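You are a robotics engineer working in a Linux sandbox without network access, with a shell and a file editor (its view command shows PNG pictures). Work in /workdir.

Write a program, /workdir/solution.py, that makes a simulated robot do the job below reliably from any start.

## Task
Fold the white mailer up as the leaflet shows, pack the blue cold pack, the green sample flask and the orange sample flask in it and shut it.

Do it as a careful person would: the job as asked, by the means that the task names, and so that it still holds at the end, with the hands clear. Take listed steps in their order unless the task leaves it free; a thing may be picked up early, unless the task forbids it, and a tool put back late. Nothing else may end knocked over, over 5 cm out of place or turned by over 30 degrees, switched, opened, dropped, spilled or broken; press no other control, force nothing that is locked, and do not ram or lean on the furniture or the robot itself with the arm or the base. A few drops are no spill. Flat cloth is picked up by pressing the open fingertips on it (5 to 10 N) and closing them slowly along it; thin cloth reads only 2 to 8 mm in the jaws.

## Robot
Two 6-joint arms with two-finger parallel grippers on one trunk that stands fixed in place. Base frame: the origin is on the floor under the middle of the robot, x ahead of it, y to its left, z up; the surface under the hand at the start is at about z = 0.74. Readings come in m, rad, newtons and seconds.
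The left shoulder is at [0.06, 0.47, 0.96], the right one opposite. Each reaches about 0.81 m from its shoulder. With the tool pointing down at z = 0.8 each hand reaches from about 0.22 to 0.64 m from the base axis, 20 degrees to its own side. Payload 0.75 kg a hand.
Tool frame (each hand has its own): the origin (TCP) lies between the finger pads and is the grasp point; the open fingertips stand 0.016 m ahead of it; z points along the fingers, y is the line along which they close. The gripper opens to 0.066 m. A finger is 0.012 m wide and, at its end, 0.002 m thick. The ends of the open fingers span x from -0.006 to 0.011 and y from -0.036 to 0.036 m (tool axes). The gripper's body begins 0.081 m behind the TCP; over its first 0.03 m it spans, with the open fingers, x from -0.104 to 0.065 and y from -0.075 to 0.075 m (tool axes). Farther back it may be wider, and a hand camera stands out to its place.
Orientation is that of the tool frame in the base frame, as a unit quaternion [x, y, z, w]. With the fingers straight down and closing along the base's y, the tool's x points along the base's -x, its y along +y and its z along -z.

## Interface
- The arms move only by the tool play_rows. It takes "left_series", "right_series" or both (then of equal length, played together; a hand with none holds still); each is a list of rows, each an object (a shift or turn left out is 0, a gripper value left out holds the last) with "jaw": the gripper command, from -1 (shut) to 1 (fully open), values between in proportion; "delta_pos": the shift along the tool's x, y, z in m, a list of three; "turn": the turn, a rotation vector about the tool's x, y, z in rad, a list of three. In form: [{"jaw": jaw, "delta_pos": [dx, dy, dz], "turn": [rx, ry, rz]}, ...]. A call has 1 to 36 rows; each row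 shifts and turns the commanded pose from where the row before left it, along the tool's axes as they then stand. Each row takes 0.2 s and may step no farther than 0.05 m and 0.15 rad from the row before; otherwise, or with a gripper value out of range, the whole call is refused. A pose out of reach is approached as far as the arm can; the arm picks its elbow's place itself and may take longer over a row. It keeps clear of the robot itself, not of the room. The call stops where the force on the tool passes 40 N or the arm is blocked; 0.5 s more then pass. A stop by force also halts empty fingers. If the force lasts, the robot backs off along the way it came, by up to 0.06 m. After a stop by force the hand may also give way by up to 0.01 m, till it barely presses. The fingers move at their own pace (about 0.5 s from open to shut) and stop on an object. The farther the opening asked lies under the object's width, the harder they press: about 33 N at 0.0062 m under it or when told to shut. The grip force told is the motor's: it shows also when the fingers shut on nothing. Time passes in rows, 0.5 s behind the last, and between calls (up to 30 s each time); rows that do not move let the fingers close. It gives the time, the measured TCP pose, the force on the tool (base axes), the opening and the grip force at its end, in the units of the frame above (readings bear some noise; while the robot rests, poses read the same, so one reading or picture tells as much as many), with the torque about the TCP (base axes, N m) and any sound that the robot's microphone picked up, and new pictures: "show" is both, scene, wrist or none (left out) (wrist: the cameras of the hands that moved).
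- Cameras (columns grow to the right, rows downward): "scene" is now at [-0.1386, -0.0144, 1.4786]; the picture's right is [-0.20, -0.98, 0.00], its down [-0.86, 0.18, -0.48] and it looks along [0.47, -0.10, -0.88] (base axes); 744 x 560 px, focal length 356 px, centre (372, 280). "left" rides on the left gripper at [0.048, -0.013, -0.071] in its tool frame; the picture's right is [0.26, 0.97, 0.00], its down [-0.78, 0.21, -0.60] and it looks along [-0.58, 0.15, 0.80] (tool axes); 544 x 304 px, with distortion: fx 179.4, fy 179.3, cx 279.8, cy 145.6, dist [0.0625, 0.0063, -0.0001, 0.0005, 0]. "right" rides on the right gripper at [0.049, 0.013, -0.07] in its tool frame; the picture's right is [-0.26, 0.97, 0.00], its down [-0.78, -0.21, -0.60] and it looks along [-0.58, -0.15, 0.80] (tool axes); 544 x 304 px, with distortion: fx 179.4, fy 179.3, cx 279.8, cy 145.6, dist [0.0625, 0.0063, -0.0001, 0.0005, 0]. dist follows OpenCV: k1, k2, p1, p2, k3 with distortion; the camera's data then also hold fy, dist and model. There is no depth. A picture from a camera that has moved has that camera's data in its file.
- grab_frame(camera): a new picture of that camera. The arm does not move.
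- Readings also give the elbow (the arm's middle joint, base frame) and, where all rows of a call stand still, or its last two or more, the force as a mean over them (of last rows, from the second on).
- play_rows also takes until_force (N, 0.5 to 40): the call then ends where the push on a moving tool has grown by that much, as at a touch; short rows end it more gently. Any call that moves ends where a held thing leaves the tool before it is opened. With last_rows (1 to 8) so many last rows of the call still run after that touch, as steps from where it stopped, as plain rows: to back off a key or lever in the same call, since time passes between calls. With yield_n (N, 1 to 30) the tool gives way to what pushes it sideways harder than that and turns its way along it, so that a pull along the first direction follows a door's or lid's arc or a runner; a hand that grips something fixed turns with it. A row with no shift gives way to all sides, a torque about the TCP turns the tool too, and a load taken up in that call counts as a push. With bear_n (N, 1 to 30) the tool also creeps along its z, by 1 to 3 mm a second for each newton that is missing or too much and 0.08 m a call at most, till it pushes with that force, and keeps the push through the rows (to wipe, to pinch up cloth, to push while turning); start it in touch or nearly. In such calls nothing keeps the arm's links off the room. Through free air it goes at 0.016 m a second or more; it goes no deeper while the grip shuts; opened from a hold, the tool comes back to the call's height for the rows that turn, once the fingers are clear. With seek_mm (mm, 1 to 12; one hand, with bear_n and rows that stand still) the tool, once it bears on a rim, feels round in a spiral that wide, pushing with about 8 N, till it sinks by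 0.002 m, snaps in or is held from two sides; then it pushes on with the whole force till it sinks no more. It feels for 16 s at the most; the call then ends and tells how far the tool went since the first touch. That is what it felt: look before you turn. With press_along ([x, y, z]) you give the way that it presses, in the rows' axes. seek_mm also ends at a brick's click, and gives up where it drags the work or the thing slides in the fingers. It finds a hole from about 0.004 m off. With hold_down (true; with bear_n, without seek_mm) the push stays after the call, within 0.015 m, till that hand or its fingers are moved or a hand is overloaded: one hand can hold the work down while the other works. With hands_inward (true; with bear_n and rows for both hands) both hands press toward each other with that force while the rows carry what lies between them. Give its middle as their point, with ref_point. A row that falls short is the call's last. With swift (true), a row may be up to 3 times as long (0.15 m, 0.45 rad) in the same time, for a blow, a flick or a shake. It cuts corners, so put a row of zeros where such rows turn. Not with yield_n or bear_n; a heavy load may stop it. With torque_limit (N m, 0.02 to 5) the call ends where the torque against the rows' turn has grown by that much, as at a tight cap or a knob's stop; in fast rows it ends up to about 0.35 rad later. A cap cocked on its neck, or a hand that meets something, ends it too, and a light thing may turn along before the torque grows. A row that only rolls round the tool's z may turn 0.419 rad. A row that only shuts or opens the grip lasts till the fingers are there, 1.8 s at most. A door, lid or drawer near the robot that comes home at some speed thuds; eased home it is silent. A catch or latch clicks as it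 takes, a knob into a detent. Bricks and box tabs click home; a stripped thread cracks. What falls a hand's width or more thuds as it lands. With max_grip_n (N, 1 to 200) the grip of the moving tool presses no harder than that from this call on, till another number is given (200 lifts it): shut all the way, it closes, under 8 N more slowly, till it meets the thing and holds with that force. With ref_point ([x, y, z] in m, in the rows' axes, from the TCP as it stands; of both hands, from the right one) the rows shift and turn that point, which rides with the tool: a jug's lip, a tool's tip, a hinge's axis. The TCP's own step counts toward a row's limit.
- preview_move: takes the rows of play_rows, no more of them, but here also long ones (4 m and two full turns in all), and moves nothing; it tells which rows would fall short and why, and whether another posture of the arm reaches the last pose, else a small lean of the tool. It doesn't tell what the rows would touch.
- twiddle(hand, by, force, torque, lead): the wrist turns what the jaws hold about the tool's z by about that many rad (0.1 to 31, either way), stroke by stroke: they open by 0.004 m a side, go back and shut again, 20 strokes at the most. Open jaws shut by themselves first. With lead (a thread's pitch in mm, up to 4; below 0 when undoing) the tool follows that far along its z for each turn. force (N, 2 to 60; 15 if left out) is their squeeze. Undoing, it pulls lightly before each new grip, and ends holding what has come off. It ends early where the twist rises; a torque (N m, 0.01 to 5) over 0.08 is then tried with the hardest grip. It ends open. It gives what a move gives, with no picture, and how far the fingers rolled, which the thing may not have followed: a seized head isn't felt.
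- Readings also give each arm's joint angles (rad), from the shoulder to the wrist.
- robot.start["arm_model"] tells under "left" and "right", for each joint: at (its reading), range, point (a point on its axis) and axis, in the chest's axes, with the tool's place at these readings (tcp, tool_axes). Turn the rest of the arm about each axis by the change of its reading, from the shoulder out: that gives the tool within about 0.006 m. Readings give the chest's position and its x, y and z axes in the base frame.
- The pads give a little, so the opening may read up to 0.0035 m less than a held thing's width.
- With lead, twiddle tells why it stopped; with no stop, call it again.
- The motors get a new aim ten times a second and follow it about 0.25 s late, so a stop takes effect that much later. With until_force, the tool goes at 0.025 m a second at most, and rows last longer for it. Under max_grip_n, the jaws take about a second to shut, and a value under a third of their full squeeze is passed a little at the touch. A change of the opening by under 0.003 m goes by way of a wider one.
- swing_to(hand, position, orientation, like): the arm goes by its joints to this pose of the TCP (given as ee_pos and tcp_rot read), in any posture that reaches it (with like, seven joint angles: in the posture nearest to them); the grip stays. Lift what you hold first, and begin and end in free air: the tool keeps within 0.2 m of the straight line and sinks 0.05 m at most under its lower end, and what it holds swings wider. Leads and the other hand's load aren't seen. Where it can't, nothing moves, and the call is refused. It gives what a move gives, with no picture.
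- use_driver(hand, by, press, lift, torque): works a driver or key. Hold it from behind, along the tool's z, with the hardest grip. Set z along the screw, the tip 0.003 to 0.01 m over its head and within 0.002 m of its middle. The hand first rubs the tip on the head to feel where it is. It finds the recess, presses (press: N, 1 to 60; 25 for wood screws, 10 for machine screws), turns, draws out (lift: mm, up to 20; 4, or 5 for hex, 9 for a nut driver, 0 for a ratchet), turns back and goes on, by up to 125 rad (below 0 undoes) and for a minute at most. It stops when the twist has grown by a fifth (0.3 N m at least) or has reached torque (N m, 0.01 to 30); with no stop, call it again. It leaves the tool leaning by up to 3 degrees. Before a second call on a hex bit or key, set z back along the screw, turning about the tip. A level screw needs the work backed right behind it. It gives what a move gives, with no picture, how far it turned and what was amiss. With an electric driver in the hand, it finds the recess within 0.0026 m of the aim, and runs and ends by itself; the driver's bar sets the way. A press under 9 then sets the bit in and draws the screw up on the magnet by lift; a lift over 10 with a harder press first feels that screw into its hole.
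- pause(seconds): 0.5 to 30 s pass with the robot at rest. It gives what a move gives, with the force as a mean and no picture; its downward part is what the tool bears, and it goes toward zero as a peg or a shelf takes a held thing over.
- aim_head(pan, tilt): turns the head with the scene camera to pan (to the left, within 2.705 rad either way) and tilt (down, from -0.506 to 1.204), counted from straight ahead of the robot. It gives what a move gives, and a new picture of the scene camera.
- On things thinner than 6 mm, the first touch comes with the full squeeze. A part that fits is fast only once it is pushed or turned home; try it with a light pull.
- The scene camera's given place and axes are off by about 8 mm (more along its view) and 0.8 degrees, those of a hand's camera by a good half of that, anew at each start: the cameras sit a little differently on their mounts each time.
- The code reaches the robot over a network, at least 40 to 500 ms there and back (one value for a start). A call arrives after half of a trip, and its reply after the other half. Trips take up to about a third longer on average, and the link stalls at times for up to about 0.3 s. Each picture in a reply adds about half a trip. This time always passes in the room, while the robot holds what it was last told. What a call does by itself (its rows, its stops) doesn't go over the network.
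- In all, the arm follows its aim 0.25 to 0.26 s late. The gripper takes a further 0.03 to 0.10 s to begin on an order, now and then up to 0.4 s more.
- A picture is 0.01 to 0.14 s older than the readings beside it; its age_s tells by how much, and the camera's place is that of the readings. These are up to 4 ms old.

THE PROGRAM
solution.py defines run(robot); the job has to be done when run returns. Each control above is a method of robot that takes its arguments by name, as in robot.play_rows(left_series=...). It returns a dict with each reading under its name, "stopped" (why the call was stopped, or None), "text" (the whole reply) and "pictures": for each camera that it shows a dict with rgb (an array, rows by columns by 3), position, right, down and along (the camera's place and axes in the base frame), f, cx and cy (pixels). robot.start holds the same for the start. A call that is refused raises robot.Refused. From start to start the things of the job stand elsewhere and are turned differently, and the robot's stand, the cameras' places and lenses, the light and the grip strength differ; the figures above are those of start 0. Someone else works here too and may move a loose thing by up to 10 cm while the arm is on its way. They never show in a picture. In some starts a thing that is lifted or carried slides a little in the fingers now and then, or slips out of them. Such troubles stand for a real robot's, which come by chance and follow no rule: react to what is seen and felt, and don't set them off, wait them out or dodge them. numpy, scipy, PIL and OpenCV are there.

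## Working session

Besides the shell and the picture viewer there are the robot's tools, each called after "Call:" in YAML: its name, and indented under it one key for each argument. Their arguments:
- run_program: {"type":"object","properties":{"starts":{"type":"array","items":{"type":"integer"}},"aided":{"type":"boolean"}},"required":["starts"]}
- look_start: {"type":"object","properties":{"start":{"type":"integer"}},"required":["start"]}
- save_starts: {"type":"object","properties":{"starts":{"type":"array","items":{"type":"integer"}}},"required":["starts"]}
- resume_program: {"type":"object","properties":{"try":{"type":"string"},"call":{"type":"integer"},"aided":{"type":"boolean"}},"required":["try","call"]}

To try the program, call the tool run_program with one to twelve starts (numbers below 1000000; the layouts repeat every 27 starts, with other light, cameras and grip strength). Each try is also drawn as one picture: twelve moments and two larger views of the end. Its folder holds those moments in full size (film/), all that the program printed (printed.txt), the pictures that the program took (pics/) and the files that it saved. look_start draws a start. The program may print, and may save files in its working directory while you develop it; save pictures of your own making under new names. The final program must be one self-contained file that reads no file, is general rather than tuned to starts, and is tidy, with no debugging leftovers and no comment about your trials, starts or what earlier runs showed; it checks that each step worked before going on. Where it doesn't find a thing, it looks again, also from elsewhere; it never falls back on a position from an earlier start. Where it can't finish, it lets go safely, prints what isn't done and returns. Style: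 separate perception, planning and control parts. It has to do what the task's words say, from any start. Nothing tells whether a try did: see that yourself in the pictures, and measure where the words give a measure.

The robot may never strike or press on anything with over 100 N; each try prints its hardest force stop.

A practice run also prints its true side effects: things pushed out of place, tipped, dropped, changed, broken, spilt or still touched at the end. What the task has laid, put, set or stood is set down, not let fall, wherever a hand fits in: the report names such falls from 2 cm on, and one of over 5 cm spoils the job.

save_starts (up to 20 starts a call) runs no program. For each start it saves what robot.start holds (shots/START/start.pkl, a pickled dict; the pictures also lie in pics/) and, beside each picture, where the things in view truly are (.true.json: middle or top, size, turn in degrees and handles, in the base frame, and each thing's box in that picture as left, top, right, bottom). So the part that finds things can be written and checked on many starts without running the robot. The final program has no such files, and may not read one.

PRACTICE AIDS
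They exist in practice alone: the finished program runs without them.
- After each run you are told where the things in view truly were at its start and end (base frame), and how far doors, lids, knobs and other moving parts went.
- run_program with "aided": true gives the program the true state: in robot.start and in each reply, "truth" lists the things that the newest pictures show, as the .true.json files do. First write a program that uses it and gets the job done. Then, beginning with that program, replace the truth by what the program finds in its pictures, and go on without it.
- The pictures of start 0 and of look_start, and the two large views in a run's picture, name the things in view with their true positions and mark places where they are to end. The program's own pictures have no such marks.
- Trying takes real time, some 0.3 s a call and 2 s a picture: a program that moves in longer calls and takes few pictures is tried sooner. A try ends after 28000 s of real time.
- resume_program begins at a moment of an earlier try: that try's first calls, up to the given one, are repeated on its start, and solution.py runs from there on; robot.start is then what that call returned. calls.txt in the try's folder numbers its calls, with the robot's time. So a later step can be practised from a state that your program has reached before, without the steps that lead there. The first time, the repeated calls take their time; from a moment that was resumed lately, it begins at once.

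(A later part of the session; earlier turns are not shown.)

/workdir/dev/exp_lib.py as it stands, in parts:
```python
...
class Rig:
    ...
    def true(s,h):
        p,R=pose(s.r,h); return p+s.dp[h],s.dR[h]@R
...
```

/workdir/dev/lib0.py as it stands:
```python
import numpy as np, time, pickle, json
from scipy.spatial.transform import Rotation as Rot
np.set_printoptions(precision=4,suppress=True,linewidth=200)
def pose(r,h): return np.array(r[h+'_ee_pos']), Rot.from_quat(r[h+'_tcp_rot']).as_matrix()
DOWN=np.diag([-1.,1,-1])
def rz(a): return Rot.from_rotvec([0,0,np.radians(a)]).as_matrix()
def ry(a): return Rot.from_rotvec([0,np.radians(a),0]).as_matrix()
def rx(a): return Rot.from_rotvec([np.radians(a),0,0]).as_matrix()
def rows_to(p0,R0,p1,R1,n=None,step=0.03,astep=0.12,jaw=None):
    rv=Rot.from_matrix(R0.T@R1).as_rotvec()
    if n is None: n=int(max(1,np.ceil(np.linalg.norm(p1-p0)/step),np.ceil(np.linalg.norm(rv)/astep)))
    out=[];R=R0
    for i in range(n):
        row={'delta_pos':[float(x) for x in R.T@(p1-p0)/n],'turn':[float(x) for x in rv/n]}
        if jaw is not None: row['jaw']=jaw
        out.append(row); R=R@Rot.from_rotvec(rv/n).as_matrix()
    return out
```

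```bash
cd /workdir; cat dev/harness.py; cat dev/mk.sh dev/l.sh; cat dev/dry.py; sed -n '/^def run/,$p' solution.py
```

```text
# ------------------------------------------------------------------ dev harness
import sys, os, pickle, time
np.set_printoptions(precision=1, suppress=True, linewidth=220)
SHORT={'front wall':'F','back wall':'B','left front ear':'LFe','right front ear':'RFe','left back ear':'LBe','right back ear':'RBe','left outer wall':'Lo','left wall top':'Lt','left inner wall':'Li','right outer wall':'Ro','right wall top':'Rt','right inner wall':'Ri','lid':'lid','left lid wing':'Lw','right lid wing':'Rw','tuck flap':'flap'}
def tstr(r):
    T={t['name']:t for t in r.get('truth',[])}; s=''
    if 'white mailer' in T: m=T['white mailer']; s=f"base {m['centre']} yaw {wrap(m['yaw']+90):.0f} tilt {m['tilt']} |"
    for k,v in SHORT.items():
        t=T.get('white mailer '+k)
        if t and abs(t['now'])>=0.5: s+=f" {v}={t['now']:.0f}"
    return s
PIV={'left outer wall':(0,93),'right outer wall':(0,-93),'back wall':(59,0),'front wall':(-59,0)}
def tplace(r):
    T={t['name']:t for t in r.get('truth',[])}; m=T['white mailer']; A=[(0,0)]; B=[m['centre'][:2]]
    for k,v in PIV.items():
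        if 'white mailer '+k in T: A.append(v); B.append(T['white mailer '+k]['pivot'][:2])
    A=np.array(A)*MM; B=np.array(B); a=A-A.mean(0); b=B-B.mean(0)
    yaw=np.degrees(np.arctan2((a[:,0]*b[:,1]-a[:,1]*b[:,0]).sum(),(a*b).sum())) if len(A)>2 else wrap(m['yaw']+90)
    return np.r_[B.mean(0)-turn(Z,yaw)[:2,:2]@A.mean(0),yaw]
class Proxy:
    def __init__(s,robot,n=0): s._r=robot; s.start=robot.start; s.Refused=robot.Refused; s.n=n; s.job=None; s.last=robot.start; s.shots=[]; s.quiet=False
    def __getattr__(s,name):
        f=getattr(s._r,name)
        def call(**k):
            r=f(**k); s.n+=1; s.last=r
            if name=='preview_move': return r
            o=f"#{s.n} t{r.get('time_s',0):.0f} {name[:4]}"
            if s.job and name=='play_rows':
                for h,a in s.job.rig.arms.items():
                    if h+'_series' in k:
                        a.take(r); e=gap(a.goal,a.pose)
                        o+=f" {h[0].upper()}{len(k[h+'_series'])} tip {(a.tip-[0,0,TABLE])*1e3} err {(a.tip-carry(a.goal,TIP))*1e3} {np.degrees(np.linalg.norm(e[3:])):.1f}d F {a.force.round()} w {a.width*1e3:.1f}"+(f" je {((a.q-a.goal_q)*1e3).round().astype(int)} lag {((a.aim_q-a.q)*1e3).round().astype(int)}" if getattr(s,'jv',0) else '')
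            if r.get('pictures'):
                o+=' '+','.join(r['pictures'])+' '+tstr(r)
                if s.job:
                    for a in s.job.rig.arms.values():
                        if 'time_s' in r: a.take(r)
                    rig=s.job.rig
                    for c,p in r['pictures'].items():
                        rec=dict(n=s.n,cam=c,pic=p,pose=rig.scene_pose if c=='scene' else rig.arms[c].pose@rig.mounts[c],truth=r.get('truth'),arms={h:(a.pose,a.width,a.q) for h,a in rig.arms.items()},gauge=getattr(s.job,'gauge',None))
                        pickle.dump(rec,open(f'shot{s.n:03d}_{c}.pkl','wb'))
            if not s.quiet: print(o,r.get('stopped') or '',*[l for l in r['text'].split('\n') if any(w in l for w in ('sound','short','click','heard','thud'))],flush=True)
            return r
        return call
def begin(robot,ck=None):
    sys.stdout=open('log.txt','w')
    px=Proxy(robot)
    if ck is None: job=Job(px)
    else:
        d=pickle.load(open(ck,'rb')); px.n=d['n']; job=Job.__new__(Job); job.__dict__.update(d['job'])
        rig=job.rig=Rig.__new__(Rig); rig.__dict__.update(d['rig']); rig.robot=px; rig.arms={}
        for h in HANDS:
            a=rig.arms[h]=Arm.__new__(Arm); a.__dict__.update(d['arms'][h]); a.chain=Chain.__new__(Chain); a.chain.__dict__.update(d['chains'][h])
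        for a in rig.arms.values():
            if not hasattr(a,'pushing_point'): a.pushing_point=TIP
            if not hasattr(a,'lead'): a.lead=np.zeros(6); a.push=np.zeros(3); a.loaded_q=a.goal_q
        job.left,job.right=rig.arms['left'],rig.arms['right']; 'time_s' in robot.start and rig.take(robot.start)
    px.job=job; return job
def checkpoint(job,tag=''):
    rig=job.rig; n=rig.robot.n; plain=lambda o,*no:{k:v for k,v in o.__dict__.items() if k not in no}
    pickle.dump(dict(n=n,job=plain(job,'rig','left','right'),rig=plain(rig,'robot','arms','reply'),arms={h:plain(a,'chain') for h,a in rig.arms.items()},chains={h:plain(a.chain) for h,a in rig.arms.items()}),open(f'ck{n}.pkl','wb'))
    print('== checkpoint',n,tag,flush=True)
def peek(job,cam='scene'):
    """picture + truth; sets job.place from the truth"""
    v=job.rig.view(cam); r=job.rig.robot.last
    if any(t['name']=='white mailer' for t in r.get('truth',[])):
        if getattr(job,'gauge',None) is None: job.gauge=on_table(job.place)@inverse(on_table(tplace(r)))
        T=job.gauge@on_table(tplace(r)); job.place=np.r_[T[:2,3],np.degrees(np.arctan2(T[1,0],T[0,0]))]
    return v
def B(job,u,v,w=0): return carry(on_table(job.place),np.array([u,v,w])*MM)
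def HP(job,u,v,w,heading=0,lean=0,toward=0,point=TIP): return hand_pose(B(job,u,v,w),heading+job.place[2],lean,toward+job.place[2],point)
O=np.zeros(3)
def truetip(job,a):
    v=peek(job,a.hand); P,k,n=sight_on_blank(v,job.place,(10,6,4,3,3)); T=P@inverse(job.rig.mounts[a.hand])
    print('   seen tips',carry(inverse(on_table(job.place))@T,[TIP+Y*a.width/2,TIP-Y*a.width/2]).ravel()*1e3,'model',carry(inverse(on_table(job.place))@a.pose,[TIP+Y*a.width/2,TIP-Y*a.width/2]).ravel()*1e3,n)
def pol(t,r,h=59,s=1,off=0):
    """(u,w) of a point r from a hinge at u=s*h, folded by t, off mm outside the card's middle"""
    c,n=np.cos(np.radians(t)),np.sin(np.radians(t)); return s*(h+r*c+off*n),1.5+r*n-off*c
def ang(job):
    T={t['name']:t for t in job.rig.robot.last.get('truth',[])}
    return {v:T['white mailer '+k]['now'] for k,v in SHORT.items() if 'white mailer '+k in T}
def sync(job):
    r=job.rig.robot.last
    if any(t['name']=='white mailer' for t in r.get('truth',[])):
        T=job.gauge@on_table(tplace(r)); job.place=np.r_[T[:2,3],np.degrees(np.arctan2(T[1,0],T[0,0]))]
def inb(job,p): return carry(inverse(on_table(job.place)),p)*1e3
def chain(h,ls,angs):
    a=np.radians(np.cumsum(angs)); return np.array([h+np.dot(ls,np.cos(a)),1.5+np.dot(ls,np.sin(a))])
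def pad(arm,side): return TIP+side*Y*arm.width/2
def reporter(job,arm,keys,other=None):
    rig=job.rig; rig.robot.quiet=True
    def rep(tag='',pt=TIP,cam='scene',play=True,a=arm,keys=keys,**opt):
        s=play and rig.play(**opt); F=a.force; t=rig.reply.get('text',''); peek(job,cam); A=ang(job)
        print(f'#{rig.robot.n}',tag,s or '','pl',job.place*[1e3,1e3,1],'tip',inb(job,carry(a.pose,pt)),'goal',inb(job,carry(a.goal,pt)),' '.join(f'{k}={A.get(k)}' for k in keys),'F',F.round(),f'w{a.width*1e3:.0f}',*[l for l in t.split('\n') if any(w in l for w in ('sound','short','click','heard','thud'))],flush=True)
        assert not s
    return rep
def rolled(job,u,v,w,heading,lu,lv,point=TIP):
    """fingers lean by lu toward -u, then by lv toward +v"""
    Rm=turn(Z,job.place[2])@turn(X,lv)@turn(Y,lu)@turn(Z,heading)@DOWN
    return frame(B(job,u,v,w)-Rm@point,Rm)

def about(point,axis,deg):
    R=turn(axis,deg); return frame(point-R@point,R)
def hold(job,arm,u,v,heading,lean,toward,P=15):
    arm.swing(HP(job,u,v,60,heading,lean,toward),jaw=1).line(HP(job,u,v,15,heading,lean,toward)).line(HP(job,u,v,3,heading,lean,toward),.05).shift(O,push=-P*Z,rows=2)
def unhold(arm,h=.08): arm.shift(O,push=O).shift(h*Z)
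def press(job,arm,P,tol=3,n=4):
    for _ in range(n):
        if abs(arm.force[2]-P)<tol and not arm.rows: break
        if not arm.rows: arm.shift(O,push=arm.push-Z*np.clip(.85*(P-arm.force[2]),-12,12))
        assert not job.rig.play()
def tips(job,arm,tag=''):
    y=Y*max(arm.width,0)/2
    print(' ',tag,'tips',inb(job,carry(arm.pose,TIP+y)),inb(job,carry(arm.pose,TIP-y)),'goal w',inb(job,carry(arm.goal,[TIP+y,TIP-y]))[:,2],'F',arm.force.round(),'T',(np.array(job.rig.reply[arm.hand+'_wrist_torque'])*100).round(),'push',arm.push.round(),f'w{arm.width*1e3:.1f}',flush=True)
def pry(job,arm,key,u,v,inward,width,heading,P,C,angles,look=True):
    rig=job.rig; d=turn(Z,inward)@X; side=np.sign((turn(Z,heading)@Y)@d); far=TIP-side*Y*.033; near=TIP+side*Y*.033
    at=lambda s,w,lean: HP(job,u+s*d[0],v+s*d[1],w,heading,lean,inward,far)
    arm.swing(at(-5,40,5),jaw=1).line(at(-5,6,5)); rig.move(within=.002)
    arm.pushing_point=far
    arm.line(at(-5,0,5),.04); press(job,arm,8,3); floor=carry(arm.pose,far)[2]
    arm.line(at(4,0,5),.04); rig.play()
    lag=(carry(arm.pose,far)-carry(arm.goal,far))*[1,1,0]
    D=turn(Z,job.place[2])@d; axis=np.cross(Z,D)
    arm.line(about(carry(arm.goal,far)+lag,axis,2.4)@shifted(arm.goal,lag*.7+(floor-TABLE+.0005)*Z)); arm.pushing_point=near*.8+far*.2; arm.shift(O,push=-P*Z*.8,rows=2)
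    for _ in range(4):
        press(job,arm,P,4); hf=carry(arm.pose,far)[2]-floor; hn=carry(arm.pose,near)[2]-floor
        if hf<.0002 and hn<.0028: break
        arm.line(about(carry(arm.goal,TIP),axis,np.degrees((max(hn-.0024,0)-max(hf,0))/.066))@arm.goal)
    arm.wait(2,jaw=-1); rig.play(max_grip_n=C); tips(job,arm,f'closed, floor {(floor-TABLE)*1e3:.1f}'); arm.pushing_point=near
    base=arm.goal; hinge=carry(base,far)+D*width*MM+1*MM*Z; t0=0; t=0
    for t in angles if arm.width>.05 else ():
        more=arm.push-Z*np.clip(.8*(P-arm.force[2]),-10,10)
        for tt in np.linspace(t0,t,int(abs(t-t0)/6)+2)[1:]: arm.line(about(hinge,axis,tt)@base,push=more)
        s=rig.play(); t0=t; look and peek(job); a=ang(job).get(key,np.nan); r=np.radians(a)
        h=(carry(arm.pose,TIP-side*Y*arm.width/2)[2]-floor)*1e3
        print(f'    t={t} {key}={a} slip {(h-(width*np.sin(r)+1.5-1.5*np.cos(r)))/np.cos(r):.2f} w {arm.width*1e3:.1f} F {arm.force.round()}',s or '',flush=True)
        if arm.width<.05 or s: break
    ok=arm.width>.05
    arm.wait(1,jaw=1).shift(-.006*(turn(axis,t)@D)).shift(O,push=O).shift(.03*Z); arm.pushing_point=TIP
    arm.line(shifted(about(hinge,axis,min(t,20))@base,.08*Z)); rig.play(max_grip_n=200); peek(job); print(f'#{rig.robot.n} pried',job.place*[1e3,1e3,1],tstr(rig.robot.last),flush=True)
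    return ok
cat src/[0-9]_*.py dev/harness.py - > solution.py
[ "$1" = n ] || python3 dev/dry.py
cat $(ls -d /workdir/runs/* | tail -1)/log.txt
"""kinematic dry run of solution.py from a checkpoint: catches errors and unreachable poses"""
import sys,os,traceback,pickle,re,numpy as np
os.makedirs('/workdir/tmp/dry',exist_ok=True); os.chdir('/workdir/tmp/dry')
src=open('/workdir/solution.py').read(); G={'__name__':'sol','DRY':True}; exec(compile(src,'solution.py','exec'),G)
out=sys.stdout
class Fake:
    class Refused(Exception): pass
    def __init__(s): s.start={}; s.q=None; s.t=0; s.w={'left':.066,'right':.066}; s.pics=pickle.load(open('/workdir/shots/13/start.pkl','rb'))['pictures']
    def reply(s,pics=()):
        r={'time_s':s.t,'stopped':None,'text':'','pictures':{c:s.pics[c] for c in pics}}
        for h,a in s.job.rig.arms.items():
            P=a.chain.read_pose(a.goal_q); q=np.zeros(7); q[[0,1,3,4,5,6]]=a.goal_q
            r.update({h+'_ee_pos':P[:3,3],h+'_tcp_rot':G['Rotation'].from_matrix(P[:3,:3]).as_quat(),h+'_joint angles':q,h+'_ft_force':-a.push,h+'_wrist_torque':[0,0,0],h+'_grip_width':s.w[h]})
        return r
    def play_rows(s,**k):
        for h in ('left','right'):
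            for r in k.get(h+'_series',[]):
                if 'jaw' in r: s.w[h]=.06 if k.get('max_grip_n',200)<20 else (r['jaw']+1)*.033
        s.t+=.2*len(k.get('left_series') or k['right_series'])+.7; return s.reply()
    def pause(s,seconds): s.t+=seconds; return s.reply()
    def grab_frame(s,camera): return {'pictures':{camera:s.pics[camera]},'text':''}
f=Fake(); b=G['begin']
def begin(robot,ck=None):
    f.job=b(robot,ck); return f.job
G['begin']=begin
try: G['run'](f); print('dry ok, sim s',round(f.t),file=out)
except Exception: print(''.join(traceback.format_exc().splitlines(True)[-7:]),file=out)
def run(robot):
    job=begin(robot,'/workdir/runs/018_start13/ck40.pkl'); rig=job.rig; L,R=job.left,job.right
    rep=reporter(job,R,('B','lid','RBe','Lo'))
    L.shift(O,push=O).shift(.08*Z); R.shift(.06*Z); rep('up')
    for _ in range(2):
        if pry(job,R,'B',131,-115,180,72,90,27,15,(3,7,12,20,32,46)): break
    else: return
    checkpoint(job)
    hold(job,L,5,160,90,28,-90); press(job,L,18)
    def stick(t,r,v=-55,off=14):
        u,w=pol(t,r,off=off); return HP(job,u,v,w,90,min(45,165-t),90)
    R.shift(.05*Z).swing(stick(8,215,-170,-40),jaw=-1).line(stick(8,215,-130)).line(stick(8,215)); rep('under')
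    for t in (25,40,60,80,100,120,130,140,148):
        R.line(stick(t-7,215)).line(stick(t,215)); rep(t)
    for t in (140,120,100,80,60): R.line(stick(t,215))
    rep('rest')
    checkpoint(job)
```

```bash
cd /workdir; cat src/2_percept.py src/3_kin.py; ls tmp pics start0/pics shots/13 shots/13/pics
```

```text
# ----------------------------------------------------------------------------------------
# Perception
# ----------------------------------------------------------------------------------------

def told_pose(picture):
    axes = np.stack([picture["right"], picture["down"], picture["along"]], 1)
    return frame(picture["position"], Rotation.from_matrix(axes).as_matrix())


class View:
    """A picture together with the pose of the camera that took it."""

    def __init__(self, picture, pose):
        self.picture, self.pose = picture, pose
        self.rgb = picture["rgb"].astype(np.float32)
        self.pale = cv2.GaussianBlur(self.rgb.min(2), (0, 0), 0.7)

    def project(self, points, pose=None):
        picture = self.picture
        seen = carry(inverse(self.pose if pose is None else pose), points)
        depth = np.maximum(seen[..., 2], 1e-3)
        x, y = seen[..., 0] / depth, seen[..., 1] / depth
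        k1, k2, p1, p2 = picture.get("dist", np.zeros(5))[:4]
        r2 = np.minimum(x * x + y * y, 9)
        gain = 1 + k1 * r2 + k2 * r2 * r2
        column = x * gain + 2 * p1 * x * y + p2 * (r2 + 2 * x * x)
        row = y * gain + p1 * (r2 + 2 * y * y) + 2 * p2 * x * y
        return np.stack([picture["cx"] + picture["f"] * column - 0.5,
                         picture["cy"] + picture.get("fy", picture["f"]) * row - 0.5], -1)

    def from_above(self, xs, ys, height):
        """The picture laid on a level plane, with rows along xs and columns along ys."""
        grid = np.stack(np.meshgrid(xs, ys, [height], indexing="ij"), -1)[:, :, 0]
        pixels = self.project(grid).astype(np.float32)
        return cv2.remap(self.rgb, pixels[..., 0], pixels[..., 1], cv2.INTER_LINEAR)


def sample(image, pixels):
    return ndimage.map_coordinates(image, [pixels[..., 1], pixels[..., 0]], order=1, cval=np.nan)


def best_offsets(strength, offsets, reach):
    """Per row of edge strengths, the offset of the best edge near the middle and its strength."""
    best = np.clip(np.argmax(strength * np.exp(-0.5 * (offsets / reach) ** 2), 1), 1, len(offsets) - 2)
    before, at, after = (strength[np.arange(len(best)), best + i] for i in (-1, 0, 1))
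    bend = before - 2 * at + after
    fine = np.clip(0.5 * (before - after) / np.where(bend < 0, bend, -np.inf), -1, 1)
    return offsets[best] + fine * (offsets[1] - offsets[0]), at


def fit_edges(project, state, spread, measure, reaches):
    """Fit a state so that the points project(state) fall on edges, in searches that narrow.

    measure(state, reach) gives the edges' pixels, their normals and which of them were found.
    Returns the state, what the edges tell about it (an inverse covariance) and how many fit.
    """
    prior, start = np.diag(1 / np.square(spread)), state
    for reach in reaches:
        edges, normals, found = measure(state, reach)
        scale = max(0.5, reach / 5)
        for _ in range(3):
            pixels = project(state)
            miss = ((edges - pixels) * normals).sum(1)
            slopes = np.stack([((project(state + step) - pixels) * normals).sum(1) / step.sum()
                               for step in np.diag(spread) * 1e-3], 1)
            weight = found / (scale ** 2 + miss ** 2) / 4
            knowledge = slopes.T @ (weight[:, None] * slopes)
            state = state + np.linalg.solve(knowledge + prior, slopes.T @ (weight * miss) - prior @ (state - start))
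    return state, knowledge, int((found & (abs(miss) < 1)).sum())


def image_normals(view, points, tangents, outward, pose=None):
    """The pixels of points on edges, and the edges' normals in the picture on the outward side."""
    pixels = view.project(points, pose)
    along = unit(view.project(points + MM * tangents, pose) - pixels + 1e-9)
    normals = np.stack([along[:, 1], -along[:, 0]], 1)
    side = ((view.project(points + MM * outward, pose) - pixels) * normals).sum(1)
    return pixels, normals * np.where(side < 0, -1, 1)[:, None]


# The corners of a finger in the tool's frame, with y counted from its pad.
FINGER_OUTLINE = [((0.0174, 0.0205, -0.025), (0.0088, 0.0024, 0.017), 14, X),
                  ((0.0088, 0.0001, 0.017), (-0.0009, 0.0001, 0.0169), 6, Z),
                  ((-0.0009, 0.0001, 0.0169), (-0.0194, 0.0052, -0.035), 14, -X)]
OPENING = 0.066


def find_mount(picture, told):
    """A hand camera's true pose in the tool's frame, from where it sees the open fingers."""
    points, tangents, signs = [], [], []
    for side in (1, -1):
        for start, end, count, _ in FINGER_OUTLINE:
            start, end = (np.add(corner, OPENING / 2 * Y) * [1, side, 1] for corner in (start, end))
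            shares = np.linspace(0.08, 0.94, count) if count > 6 else np.linspace(0.2, 0.8, count)
            points += [start + share * (end - start) for share in shares]
            tangents += [unit(end - start)] * count
            signs += [side] * count
    points, tangents, signs = np.array(points), np.array(tangents), np.array(signs)
    view = View(picture, told)

    def outline(step):
        pixels = view.project(points, nudged(told, step))
        along = unit(view.project(points + MM * tangents, nudged(told, step)) - pixels)
        return pixels, np.stack([-along[:, 1], along[:, 0]], 1) * signs[:, None]

    def measure(step, reach):
        pixels, normals = outline(step)
        offsets = np.arange(-reach - 1, reach + 1.1, 0.5)
        line = sample(sharp, pixels[:, None] + offsets[:, None] * normals[:, None])
        offset, strength = best_offsets(np.nan_to_num(line[:, 4:] - line[:, :-4]), offsets[2:-2], np.inf)
        return pixels + offset[:, None] * normals, normals, strength > 15

    sharp = cv2.GaussianBlur(view.rgb[..., 1], (0, 0), 0.7)
    soft = np.log(cv2.GaussianBlur(view.rgb[..., 1], (0, 0), 1.5) + 15)
    steps = np.arange(-0.016, 0.0161, 0.0016)
    shifts = np.stack(np.meshgrid(steps, steps, steps), -1).reshape(-1, 3)
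    pixels, normals = view.project(points - shifts[:, None]), outline(np.zeros(6))[1]
    contrast = np.nan_to_num(sample(soft, pixels + 3 * normals) - sample(soft, pixels - 3 * normals))
    score = np.minimum(contrast, 0.5).mean(1) - np.square(shifts / 0.087).sum(1)
    step = np.r_[shifts[np.argmax(score)], 0, 0, 0]
    step = fit_edges(lambda step: view.project(points, nudged(told, step)), step,
                     [0.01] * 3 + [0.01] * 3, measure, (6, 4, 3, 2))[0]
    return nudged(told, step)


def spot_blank(view):
    """The flat blank's rough place (x, y, yaw) and how well it matches, from a view of the table."""
    cell = 4 * MM
    xs, ys = np.arange(-0.2, 0.9, cell), np.arange(-0.8, 0.6, cell)
    top = view.from_above(xs, ys, TABLE + CARD)
    pale, bright = top.min(2), top.max(2)
    work = np.ix_((xs > 0.22) & (xs < 0.64), abs(ys + 0.15) < 0.4)
    white = np.percentile(pale[work], 90)
    card = (pale > 0.68 * white) & (pale > 0.75 * bright)
    evidence = np.where(card, 1, np.where(bright > 0.4 * white, -1, 0)).astype(np.float32)
    half, best = 88, (-np.inf, None)
    for yaw in range(-60, 61, 3):
        corners = flat_polygon() @ turn(Z, yaw)[:2, :2].T / cell + half
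        inside = cv2.fillPoly(np.zeros((2 * half + 1,) * 2, np.float32), [np.int32(corners[:, ::-1].round())], 1)
        pattern = 2 * inside - cv2.dilate(inside, np.ones((13, 13)))
        score = cv2.matchTemplate(evidence, pattern, cv2.TM_CCORR) / abs(pattern).sum()
        row, column = np.unravel_index(score.argmax(), score.shape)
        if score[row, column] > best[0]:
            best = score[row, column], np.array([xs[row + half], ys[column + half], yaw])
    return best[1], best[0]


def sight_on_blank(view, place, reaches):
    """The camera's pose as the flat blank's outline shows it: pose, inverse covariance, edge count."""
    points, outward = flat_edges()
    points, outward = carry(on_table(place), points), outward @ turn(Z, place[2]).T
    white, bright = np.percentile(view.pale, 97), view.rgb.max(2)

    def measure(step, reach):
        pixels, normals = image_normals(view, points, np.cross(outward, Z), outward, nudged(view.pose, step))
        offsets = np.arange(-reach - 3, reach + 3.1, 0.5)
        lines = pixels[:, None] + offsets[:, None] * normals[:, None]
        pale = sample(view.pale, lines)
        card_on_table = (pale[:, :-12] > 0.55 * white) & (sample(bright, lines)[:, 12:] > 0.36 * white)
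        drop = np.nan_to_num((pale[:, 4:-8] - pale[:, 8:-4]) * card_on_table)
        offset, strength = best_offsets(drop, offsets[6:-6], reach)
        return pixels + offset[:, None] * normals, normals, strength > 0.1 * white

    step, knowledge, count = fit_edges(lambda step: view.project(points, nudged(view.pose, step)), np.zeros(6),
                                       [0.008] * 3 + [0.05] * 3, measure, reaches)
    return nudged(view.pose, step), knowledge, count


class Survey:
    """Finds both arms' errors, the scene camera's pose and the blank's place from sights on the blank."""

    def __init__(self, chains, mounts, scene_pose, place):
        self.chains, self.mounts, self.told_scene, self.first_place = chains, mounts, scene_pose, place
        self.place, self.scene_pose, self.sights = place, scene_pose, []
        arm = Chain.ERROR_SPREAD
        self.spread = np.r_[0.05, 0.05, 10, [0.008] * 3, [0.014] * 3, arm, arm]
        self.state = np.zeros(len(self.spread))

    def add(self, camera, q, pose, knowledge):
        """Take in a camera's pose that was sighted with the blank at its present estimate."""
        play = np.zeros(6) if camera == "scene" else np.square([0.9 * MM] * 3 + [0.004] * 3)
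        covariance = np.linalg.inv(knowledge + np.eye(6)) + np.diag(play)
        weights = np.linalg.cholesky(np.linalg.inv(covariance)).T
        self.sights.append((camera, q, inverse(on_table(self.place)) @ pose, weights))
        self.state = optimize.least_squares(self.misses, self.state, loss="soft_l1", f_scale=2).x
        self.place, self.scene_pose, errors = self._unpack(self.state)
        for hand in HANDS:
            self.chains[hand].error = errors[hand]

    def _unpack(self, state):
        values = state * self.spread
        errors = dict(zip(HANDS, np.split(values[9:], 2)))
        return self.first_place + values[:3], nudged(self.told_scene, values[3:9]), errors

    def misses(self, state):
        place, scene_pose, errors = self._unpack(state)
        misses = [state]
        for camera, q, relative, weights in self.sights:
            pose = scene_pose
            if camera != "scene":
                pose = self.chains[camera].true_pose(q, errors[camera]) @ self.mounts[camera]
            misses.append(weights @ gap(on_table(place) @ relative, pose))
        return np.concatenate(misses)


# ----------------------------------------------------------------------------------------
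# Kinematics
# ----------------------------------------------------------------------------------------

class Chain:
    """One arm's joints, and how far its hand truly lies from where the motors read it."""

    JOINTS = [0, 1, 3, 4, 5, 6]
    # Spread of the errors: joint zeros, shoulder shift, tool shift and tool turn.
    ERROR_SPREAD = np.r_[0.03, 0.01, 0.01, 0.05, 0.035, 0.04, [0.003] * 3, [0.0012] * 3, 0.004, 0.004, 0.01]

    def __init__(self, start, hand):
        model, chest = start["arm_model"][hand], np.array(start["chest position"])
        self.zero = np.array(model["at"])[self.JOINTS]
        self.limits = np.array(model["range"])[self.JOINTS]
        self.points = np.array(model["point"])[self.JOINTS] + chest
        self.axes = unit(np.array(model["axis"])[self.JOINTS])
        axes = Rotation.from_matrix(np.array(model["tool_axes"]).T).as_matrix()
        self.tool = frame(model["tcp"] + chest, axes)
        self.shoulder = self.points[1]
        self.error = np.zeros(len(self.ERROR_SPREAD))

    def links(self, q):
        """The read pose of the tool at joint angles q, its Jacobian and the joints' places."""
        rotation, shift = np.eye(3), np.zeros(3)
        axes, points = np.empty((6, 3)), np.empty((6, 3))
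        for i in range(6):
            axes[i], points[i] = rotation @ self.axes[i], rotation @ self.points[i] + shift
            rotation = rotation @ from_rotvec(self.axes[i] * (q[i] - self.zero[i]))
            shift = points[i] - rotation @ self.points[i]
        pose = frame(shift, rotation) @ self.tool
        return pose, np.vstack([np.cross(axes, pose[:3, 3] - points).T, axes.T]), points

    def read_pose(self, q):
        return self.links(q)[0]

    def true_pose(self, q, error=None):
        error = self.error if error is None else error
        return shifted(self.read_pose(q + error[:6]), error[6:9]) @ frame(error[9:12], from_rotvec(error[12:]))

    def _solve(self, pose, q, offset):
        weights = np.array([1, 1, 1, 0.2, 0.2, 0.2])
        for _ in range(40):
            now, jacobian, _ = self.links(q + offset)
            miss = gap(now, pose) * weights
            if np.linalg.norm(miss) < 5e-5:
                break
            jacobian = jacobian * weights[:, None]
            step = jacobian.T @ np.linalg.solve(jacobian @ jacobian.T + 2e-5 * np.eye(6), miss)
            q = np.clip(q + step * min(1, 0.4 / abs(step).max()), self.limits[:, 0], self.limits[:, 1])
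        return q, np.linalg.norm(miss)

    def read_joints(self, pose, near):
        """The joint angles at which the motors read this pose."""
        return self._solve(pose, near, 0)[0]

    def joints(self, pose, near):
        """The joint angles that truly put the tool at this pose, and by how much they miss it."""
        error = self.error
        flange = shifted(pose @ inverse(frame(error[9:12], from_rotvec(error[12:]))), -error[6:9])
        return self._solve(flange, near, error[:6])

    def posture(self, pose):
        """The joint angles for a pose with the elbow up and the wrist bent down, or None."""
        reach = pose[:3, 3] - 0.2 * pose[:3, 2] - self.shoulder
        heading = np.arctan2(reach[1], reach[0])
        guess = np.array([heading * self.axes[0][2], 0.4, 1.3, 0, 1.4, 0])
        rest = self.read_pose(guess)[:3, :3]
        roll = rest.T @ pose[:3, :3]
        sense = self.axes[5] @ self.tool[:3, 2]
        guess[5] = np.clip(sense * np.arctan2(roll[1, 0] - roll[0, 1], roll[0, 0] + roll[1, 1]), -2.9, 2.9)
        q, miss = self.joints(pose, guess)
        roomy = min((q - self.limits[:, 0]).min(), (self.limits[:, 1] - q).min()) > 0.08
        return q if miss < 0.001 and roomy and q[2] > 0.25 and q[4] > 0.15 else None
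pics:

shots/13:
pics
start.pkl

shots/13/pics:
000_left.json
000_left.png
000_left.true.json
000_right.json
000_right.png
000_right.true.json
000_scene.json
000_scene.png
000_scene.true.json

start0/pics:
000_left.json
000_left.png
000_right.json
000_right.png
000_scene.json
000_scene.png

tmp:
D.pkl
a.png
b.png
blank.png
dry
e.py
geo.py
k1.py
k2.py
l1.py
lay.py
lay0.png
lay1.png
leaf.png
m0.png
m12.png
m18.png
m24.png
m6.png
outline.py
p1.py
r1.py
rect.py
ref.npy
run.py
t1.py
t2.py
t3.py
t4.py
t5.py
t6.py
v1.py
w1.png
w3.png
```

View /workdir/start0/pics/000_scene.png

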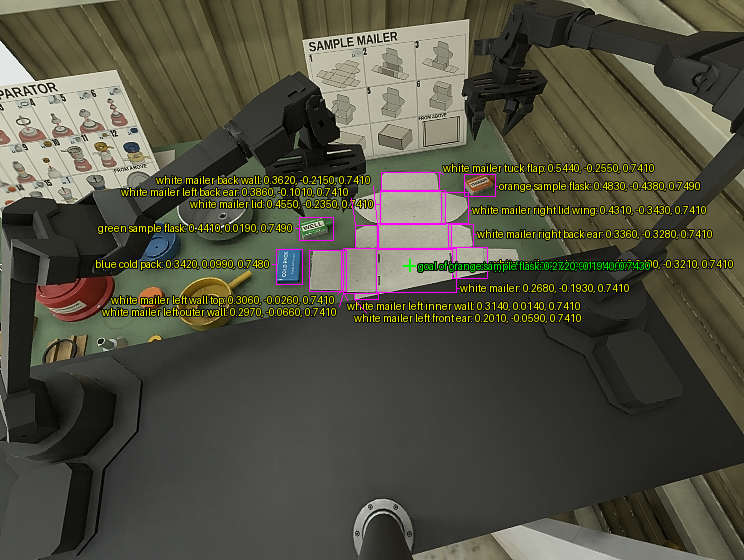

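View /workdir/tmp/leaf.png

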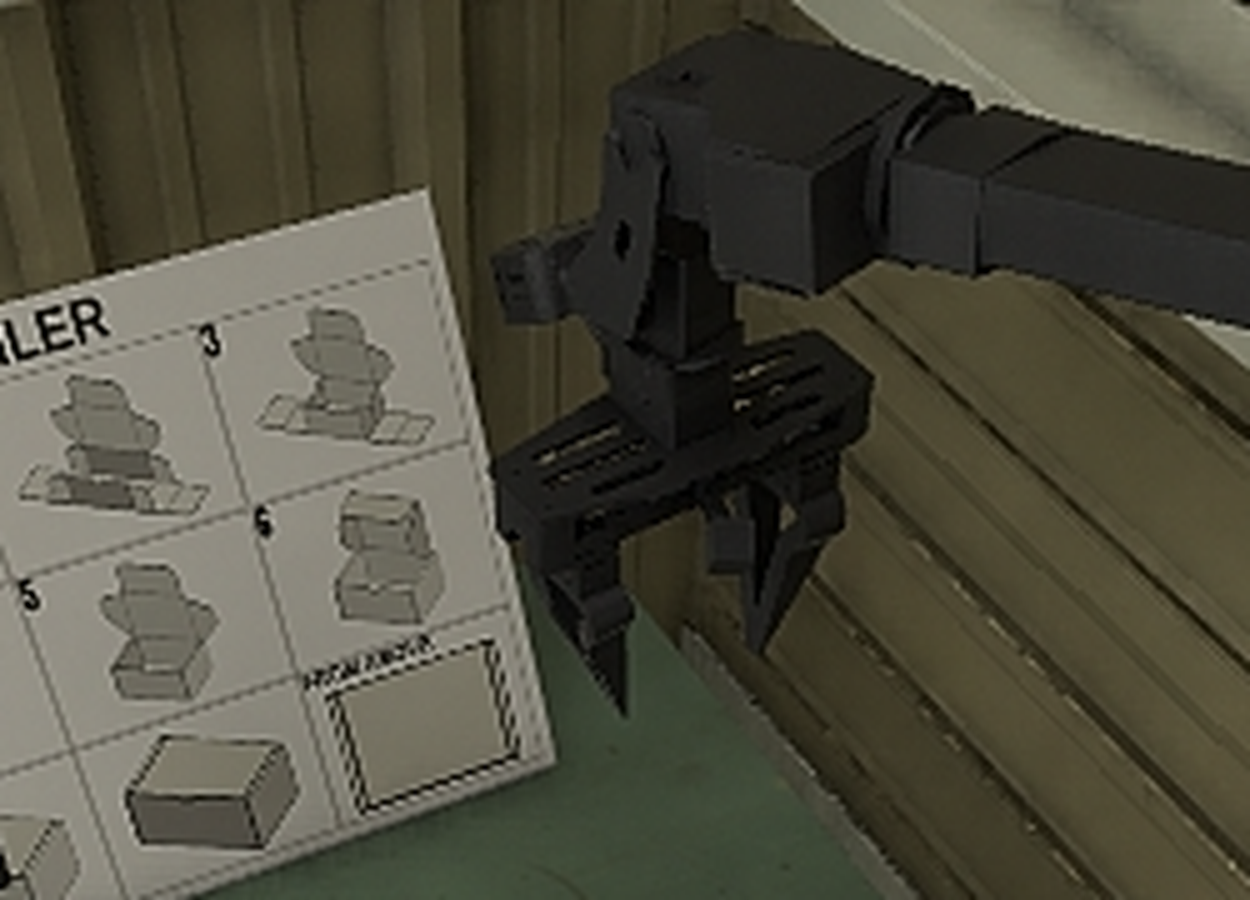

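```bash
cd /workdir; python3 -c "
import json
d=json.load(open('shots/13/pics/000_scene.true.json'))
for t in (d if isinstance(d,list) else d.get('things',d)): print(t)
" | cut -c1-420; cat runs/041_start13/log.txt; ls runs/041_start13 runs/041_start13/film
```

```text
{'name': 'white mailer', 'centre': [0.295, -0.243, 0.741], 'size': [0.186, 0.118, 0.003], 'yaw': -92.0, 'tilt': 0, 'foot_top_z': [0.74, 0.743], 'box': [401, 322, 489, 373]}
{'name': 'blue cold pack', 'centre': [0.355, 0.093, 0.748], 'size': [0.09, 0.055, 0.017], 'yaw': 11.0, 'tilt': 0, 'foot_top_z': [0.74, 0.757], 'box': [286, 322, 315, 360]}
{'name': 'white mailer inside', 'top': [0.299, -0.243, 0.743], 'size': [0.142, 0.091], 'yaw': -92.0}
{'name': 'green sample flask', 'centre': [0.508, -0.024, 0.749], 'size': [0.082, 0.045, 0.018], 'yaw': -65.0, 'tilt': 0, 'foot_top_z': [0.74, 0.758], 'box': [326, 276, 358, 299]}
{'name': 'orange sample flask', 'centre': [0.545, -0.453, 0.749], 'size': [0.082, 0.045, 0.018], 'yaw': -124.0, 'tilt': 0, 'foot_top_z': [0.74, 0.758], 'box': [476, 250, 507, 270]}
{'name': 'white mailer right back ear', 'centre': [0.386, -0.362, 0.741], 'handles': [[0.382, -0.383, 0.741]], 'moves': 'turns', 'axis': [-1.0, 0.03, 0.0], 'pivot': [0.389, -0.336, 0.741], 'now': 0.0, 'shut_open': [90.0, 0.0], 'box': [465, 299, 493, 322]}
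{'name': 'white mailer right lid wing', 'centre': [0.482, -0.359, 0.741], 'handles': [[0.492, -0.39, 0.741]], 'moves': 'turns', 'axis': [-1.0, 0.03, 0.0], 'pivot': [0.482, -0.331, 0.741], 'now': 0.0, 'shut_open': [90.0, 0.0], 'box': [452, 269, 481, 299]}
{'name': 'white mailer left inner wall', 'centre': [0.303, -0.031, 0.741], 'handles': [[0.304, -0.001, 0.741]], 'moves': 'turns', 'axis': [1.0, -0.03, 0.0], 'pivot': [0.301, -0.068, 0.741], 'now': 0.0, 'shut_open': [90.0, 0.0], 'box': [337, 333, 372, 378]}
{'name': 'white mailer left wall top', 'centre': [0.301, -0.071, 0.741], 'moves': 'turns', 'axis': [1.0, -0.03, 0.0], 'pivot': [0.301, -0.074, 0.741], 'now': 0.0, 'shut_open': [90.0, 0.0], 'box': [368, 333, 375, 376]}
{'name': 'white mailer left outer wall', 'centre': [0.3, -0.112, 0.741], 'moves': 'turns', 'axis': [1.0, -0.03, 0.0], 'pivot': [0.298, -0.149, 0.741], 'now': -0.0, 'shut_open': [90.0, 0.0], 'box': [370, 329, 408, 377]}
{'name': 'white mailer right wall top', 'centre': [0.289, -0.414, 0.741], 'moves': 'turns', 'axis': [-1.0, 0.03, 0.0], 'pivot': [0.289, -0.411, 0.741], 'now': 0.0, 'shut_open': [90.0, 0.0], 'box': [504, 320, 523, 361]}
{'name': 'white mailer right outer wall', 'centre': [0.291, -0.374, 0.741], 'moves': 'turns', 'axis': [-1.0, 0.03, 0.0], 'pivot': [0.292, -0.336, 0.741], 'now': -0.0, 'shut_open': [90.0, 0.0], 'box': [474, 319, 521, 366]}
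{'name': 'white mailer right inner wall', 'centre': [0.288, -0.455, 0.741], 'handles': [[0.287, -0.484, 0.741]], 'moves': 'turns', 'axis': [-1.0, 0.03, 0.0], 'pivot': [0.289, -0.418, 0.741], 'now': 0.0, 'shut_open': [90.0, 0.0], 'box': [506, 319, 553, 361]}
{'name': 'white mailer back wall', 'centre': [0.392, -0.246, 0.741], 'moves': 'turns', 'axis': [-0.03, -1.0, 0.0], 'pivot': [0.354, -0.245, 0.741], 'now': -0.0, 'shut_open': [90.0, 0.0], 'box': [397, 299, 473, 329]}
{'name': 'white mailer lid', 'centre': [0.487, -0.249, 0.741], 'moves': 'turns', 'axis': [-0.03, -1.0, 0.0], 'pivot': [0.429, -0.247, 0.741], 'now': -0.0, 'shut_open': [90.0, 0.0], 'box': [394, 267, 462, 304]}
{'name': 'white mailer left front ear', 'centre': [0.204, -0.123, 0.741], 'handles': [[0.209, -0.103, 0.741]], 'moves': 'turns', 'axis': [1.0, -0.03, 0.0], 'pivot': [0.201, -0.149, 0.741], 'now': -0.0, 'shut_open': [90.0, 0.0], 'box': [386, 374, 411, 384]}
#42 up  pl [ 260.3 -237.2   -5.7] tip [326.   30.6  59.3] goal [328.   30.6  66. ] B=-0.0 lid=0.0 RBe=None Lo=-0.0 F [ 1. -1. -6.] w0
  closed, floor -0.6 tips [  67.2 -114.6    1.5] [ 129.5 -113.9   -1. ] goal w [ 3.2 -0.3] F [-6. -1. 30.] T [-14.  14.  -6.] push [  0.   0. -32.] w62.4
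    t=3 B=3.0 slip -0.66 w 62.3 F [ 3.  0. 18.] 
    t=7 B=6.7 slip -0.41 w 62.2 F [ 4. -1. 20.] 
    t=12 B=0.1 slip 8.69 w 42.6 F [ 1.  0. 20.] 
#59 pried [ 256.7 -235.4   -6.7] base [0.251, -0.237, 0.742] yaw -7 tilt 0 | Rw=0
  closed, floor -0.6 tips [  63.5 -115.9    1.8] [ 127.6 -115.6   -0.7] goal w [ 3.1 -0.4] F [-6.  0. 30.] T [-8. 66. -8.] push [  0.   0. -33.] w64.1
    t=3 B=3.1 slip -0.94 w 64.0 F [ 3. -0. 18.] 
    t=7 B=6.8 slip -0.93 w 63.9 F [ 5. -2. 21.] 
    t=12 B=0.1 slip 7.10 w 35.5 F [-2.  2. 23.] 
#79 pried [ 253.2 -232.9   -7.5] base [0.248, -0.235, 0.741] yaw -8 tilt 0 | Rw=1
runs/041_start13:
calls.txt
film
film.png
log.txt
pics
printed.txt
shot042_scene.pkl
shot053_scene.pkl
shot055_scene.pkl
shot057_scene.pkl
shot059_scene.pkl
shot073_scene.pkl
shot075_scene.pkl
shot077_scene.pkl
shot079_scene.pkl
solution.py

runs/041_start13/film:
00_74s.png
01_77s.png
02_93s.png
03_94s.png
04_95s.png
05_99s.png
06_105s.png
07_118s.png
08_118s.png
09_119s.png
10_124s.png
11_124s.png
```

```bash
cd /workdir; cat tmp/lay.py; python3 -c "import matplotlib; print(matplotlib.__version__)"; python3 -c "
import pickle,numpy as np
np.set_printoptions(precision=3,suppress=True)
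s=pickle.load(open('shots/13/start.pkl','rb')); m=s['arm_model']['right']
for k in m: print(k,np.array(m[k]).tolist())
"
```

```text
import json,glob,pickle,numpy as np,cv2
from PIL import Image
exec(open('dev/lib0.py').read()); exec(open('dev/flatfit.py').read())
ims=[]
for s in range(27):
    st=pickle.load(open(f'shots/{s}/start.pkl','rb')); pic=st['pictures']['scene']; c,R=campose(pic)
    X,Y=np.meshgrid(np.arange(.85,.05,-.003),np.arange(.4,-.7,-.003),indexing='ij')
    q=proj(pic,(np.stack([X,Y,X*0+.742],-1)-c)@R).astype('f4')
    im=cv2.remap(pic['rgb'],q[...,0],q[...,1],cv2.INTER_LINEAR); im=(255*(im/255.)**.7).astype('u1')
    for x in np.arange(.1,.85,.1): cv2.line(im,(0,int((.85-x)/.003)),(8,int((.85-x)/.003)),(255,255,0),1)
    for y in np.arange(-.6,.4,.1): cv2.line(im,(int((.4-y)/.003),0),(int((.4-y)/.003),8 if abs(y)>.01 else 16),(255,255,0),1)
    cv2.putText(im,str(s),(10,255),0,.7,(255,255,0),2); ims.append(im)
for k in (0,1):
    L=ims[k*16:k*16+16]; L+=[L[0]*0]*(-len(L)%4)
    Image.fromarray(np.vstack([np.hstack(L[i:i+4]) for i in range(0,len(L),4)])).save(f'tmp/lay{k}.png')
at [0.16703, 0.07103, 0.0, 1.60815, -0.0007, 1.48109, 0.16249]
range [[-3.05433, 3.05433], [-1.81514, 1.22173], [0.0, 0.0], [0.03491, 3.10669], [-3.05433, 3.05433], [-1.8326, 2.19911], [-3.05433, 3.05433]]
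point [[0.06, -0.47, -0.048], [0.06, -0.47, 0.0], [0.06, -0.47, 0.0], [0.1396, -0.4566, 0.295], [0.3356, -0.4235, 0.2733], [0.4337, -0.407, 0.2625], [0.4317, -0.4074, 0.1578]]
axis [[0.0, 0.0, 1.0], [-0.1663, 0.9861, 0.0], [0.0, 0.0, 0.0], [-0.1663, 0.9861, 0.0], [0.9803, 0.1653, -0.1083], [-0.1664, 0.9861, -0.0007], [-0.0184, -0.0038, -0.9998]]
slides [False, False, False, False, False, False, False]
tcp [0.4301, -0.4077, 0.0628]
tool_axes [[-0.9998, -0.0038, 0.0176], [-0.0038, 1.0, -0.0037], [-0.0176, -0.0038, -0.9998]]Traceback (most recent call last):
  File "<string>", line 1, in <module>
    import matplotlib; print(matplotlib.__version__)
    ^^^^^^^^^^^^^^^^^
ModuleNotFoundError: No module named 'matplotlib'
```

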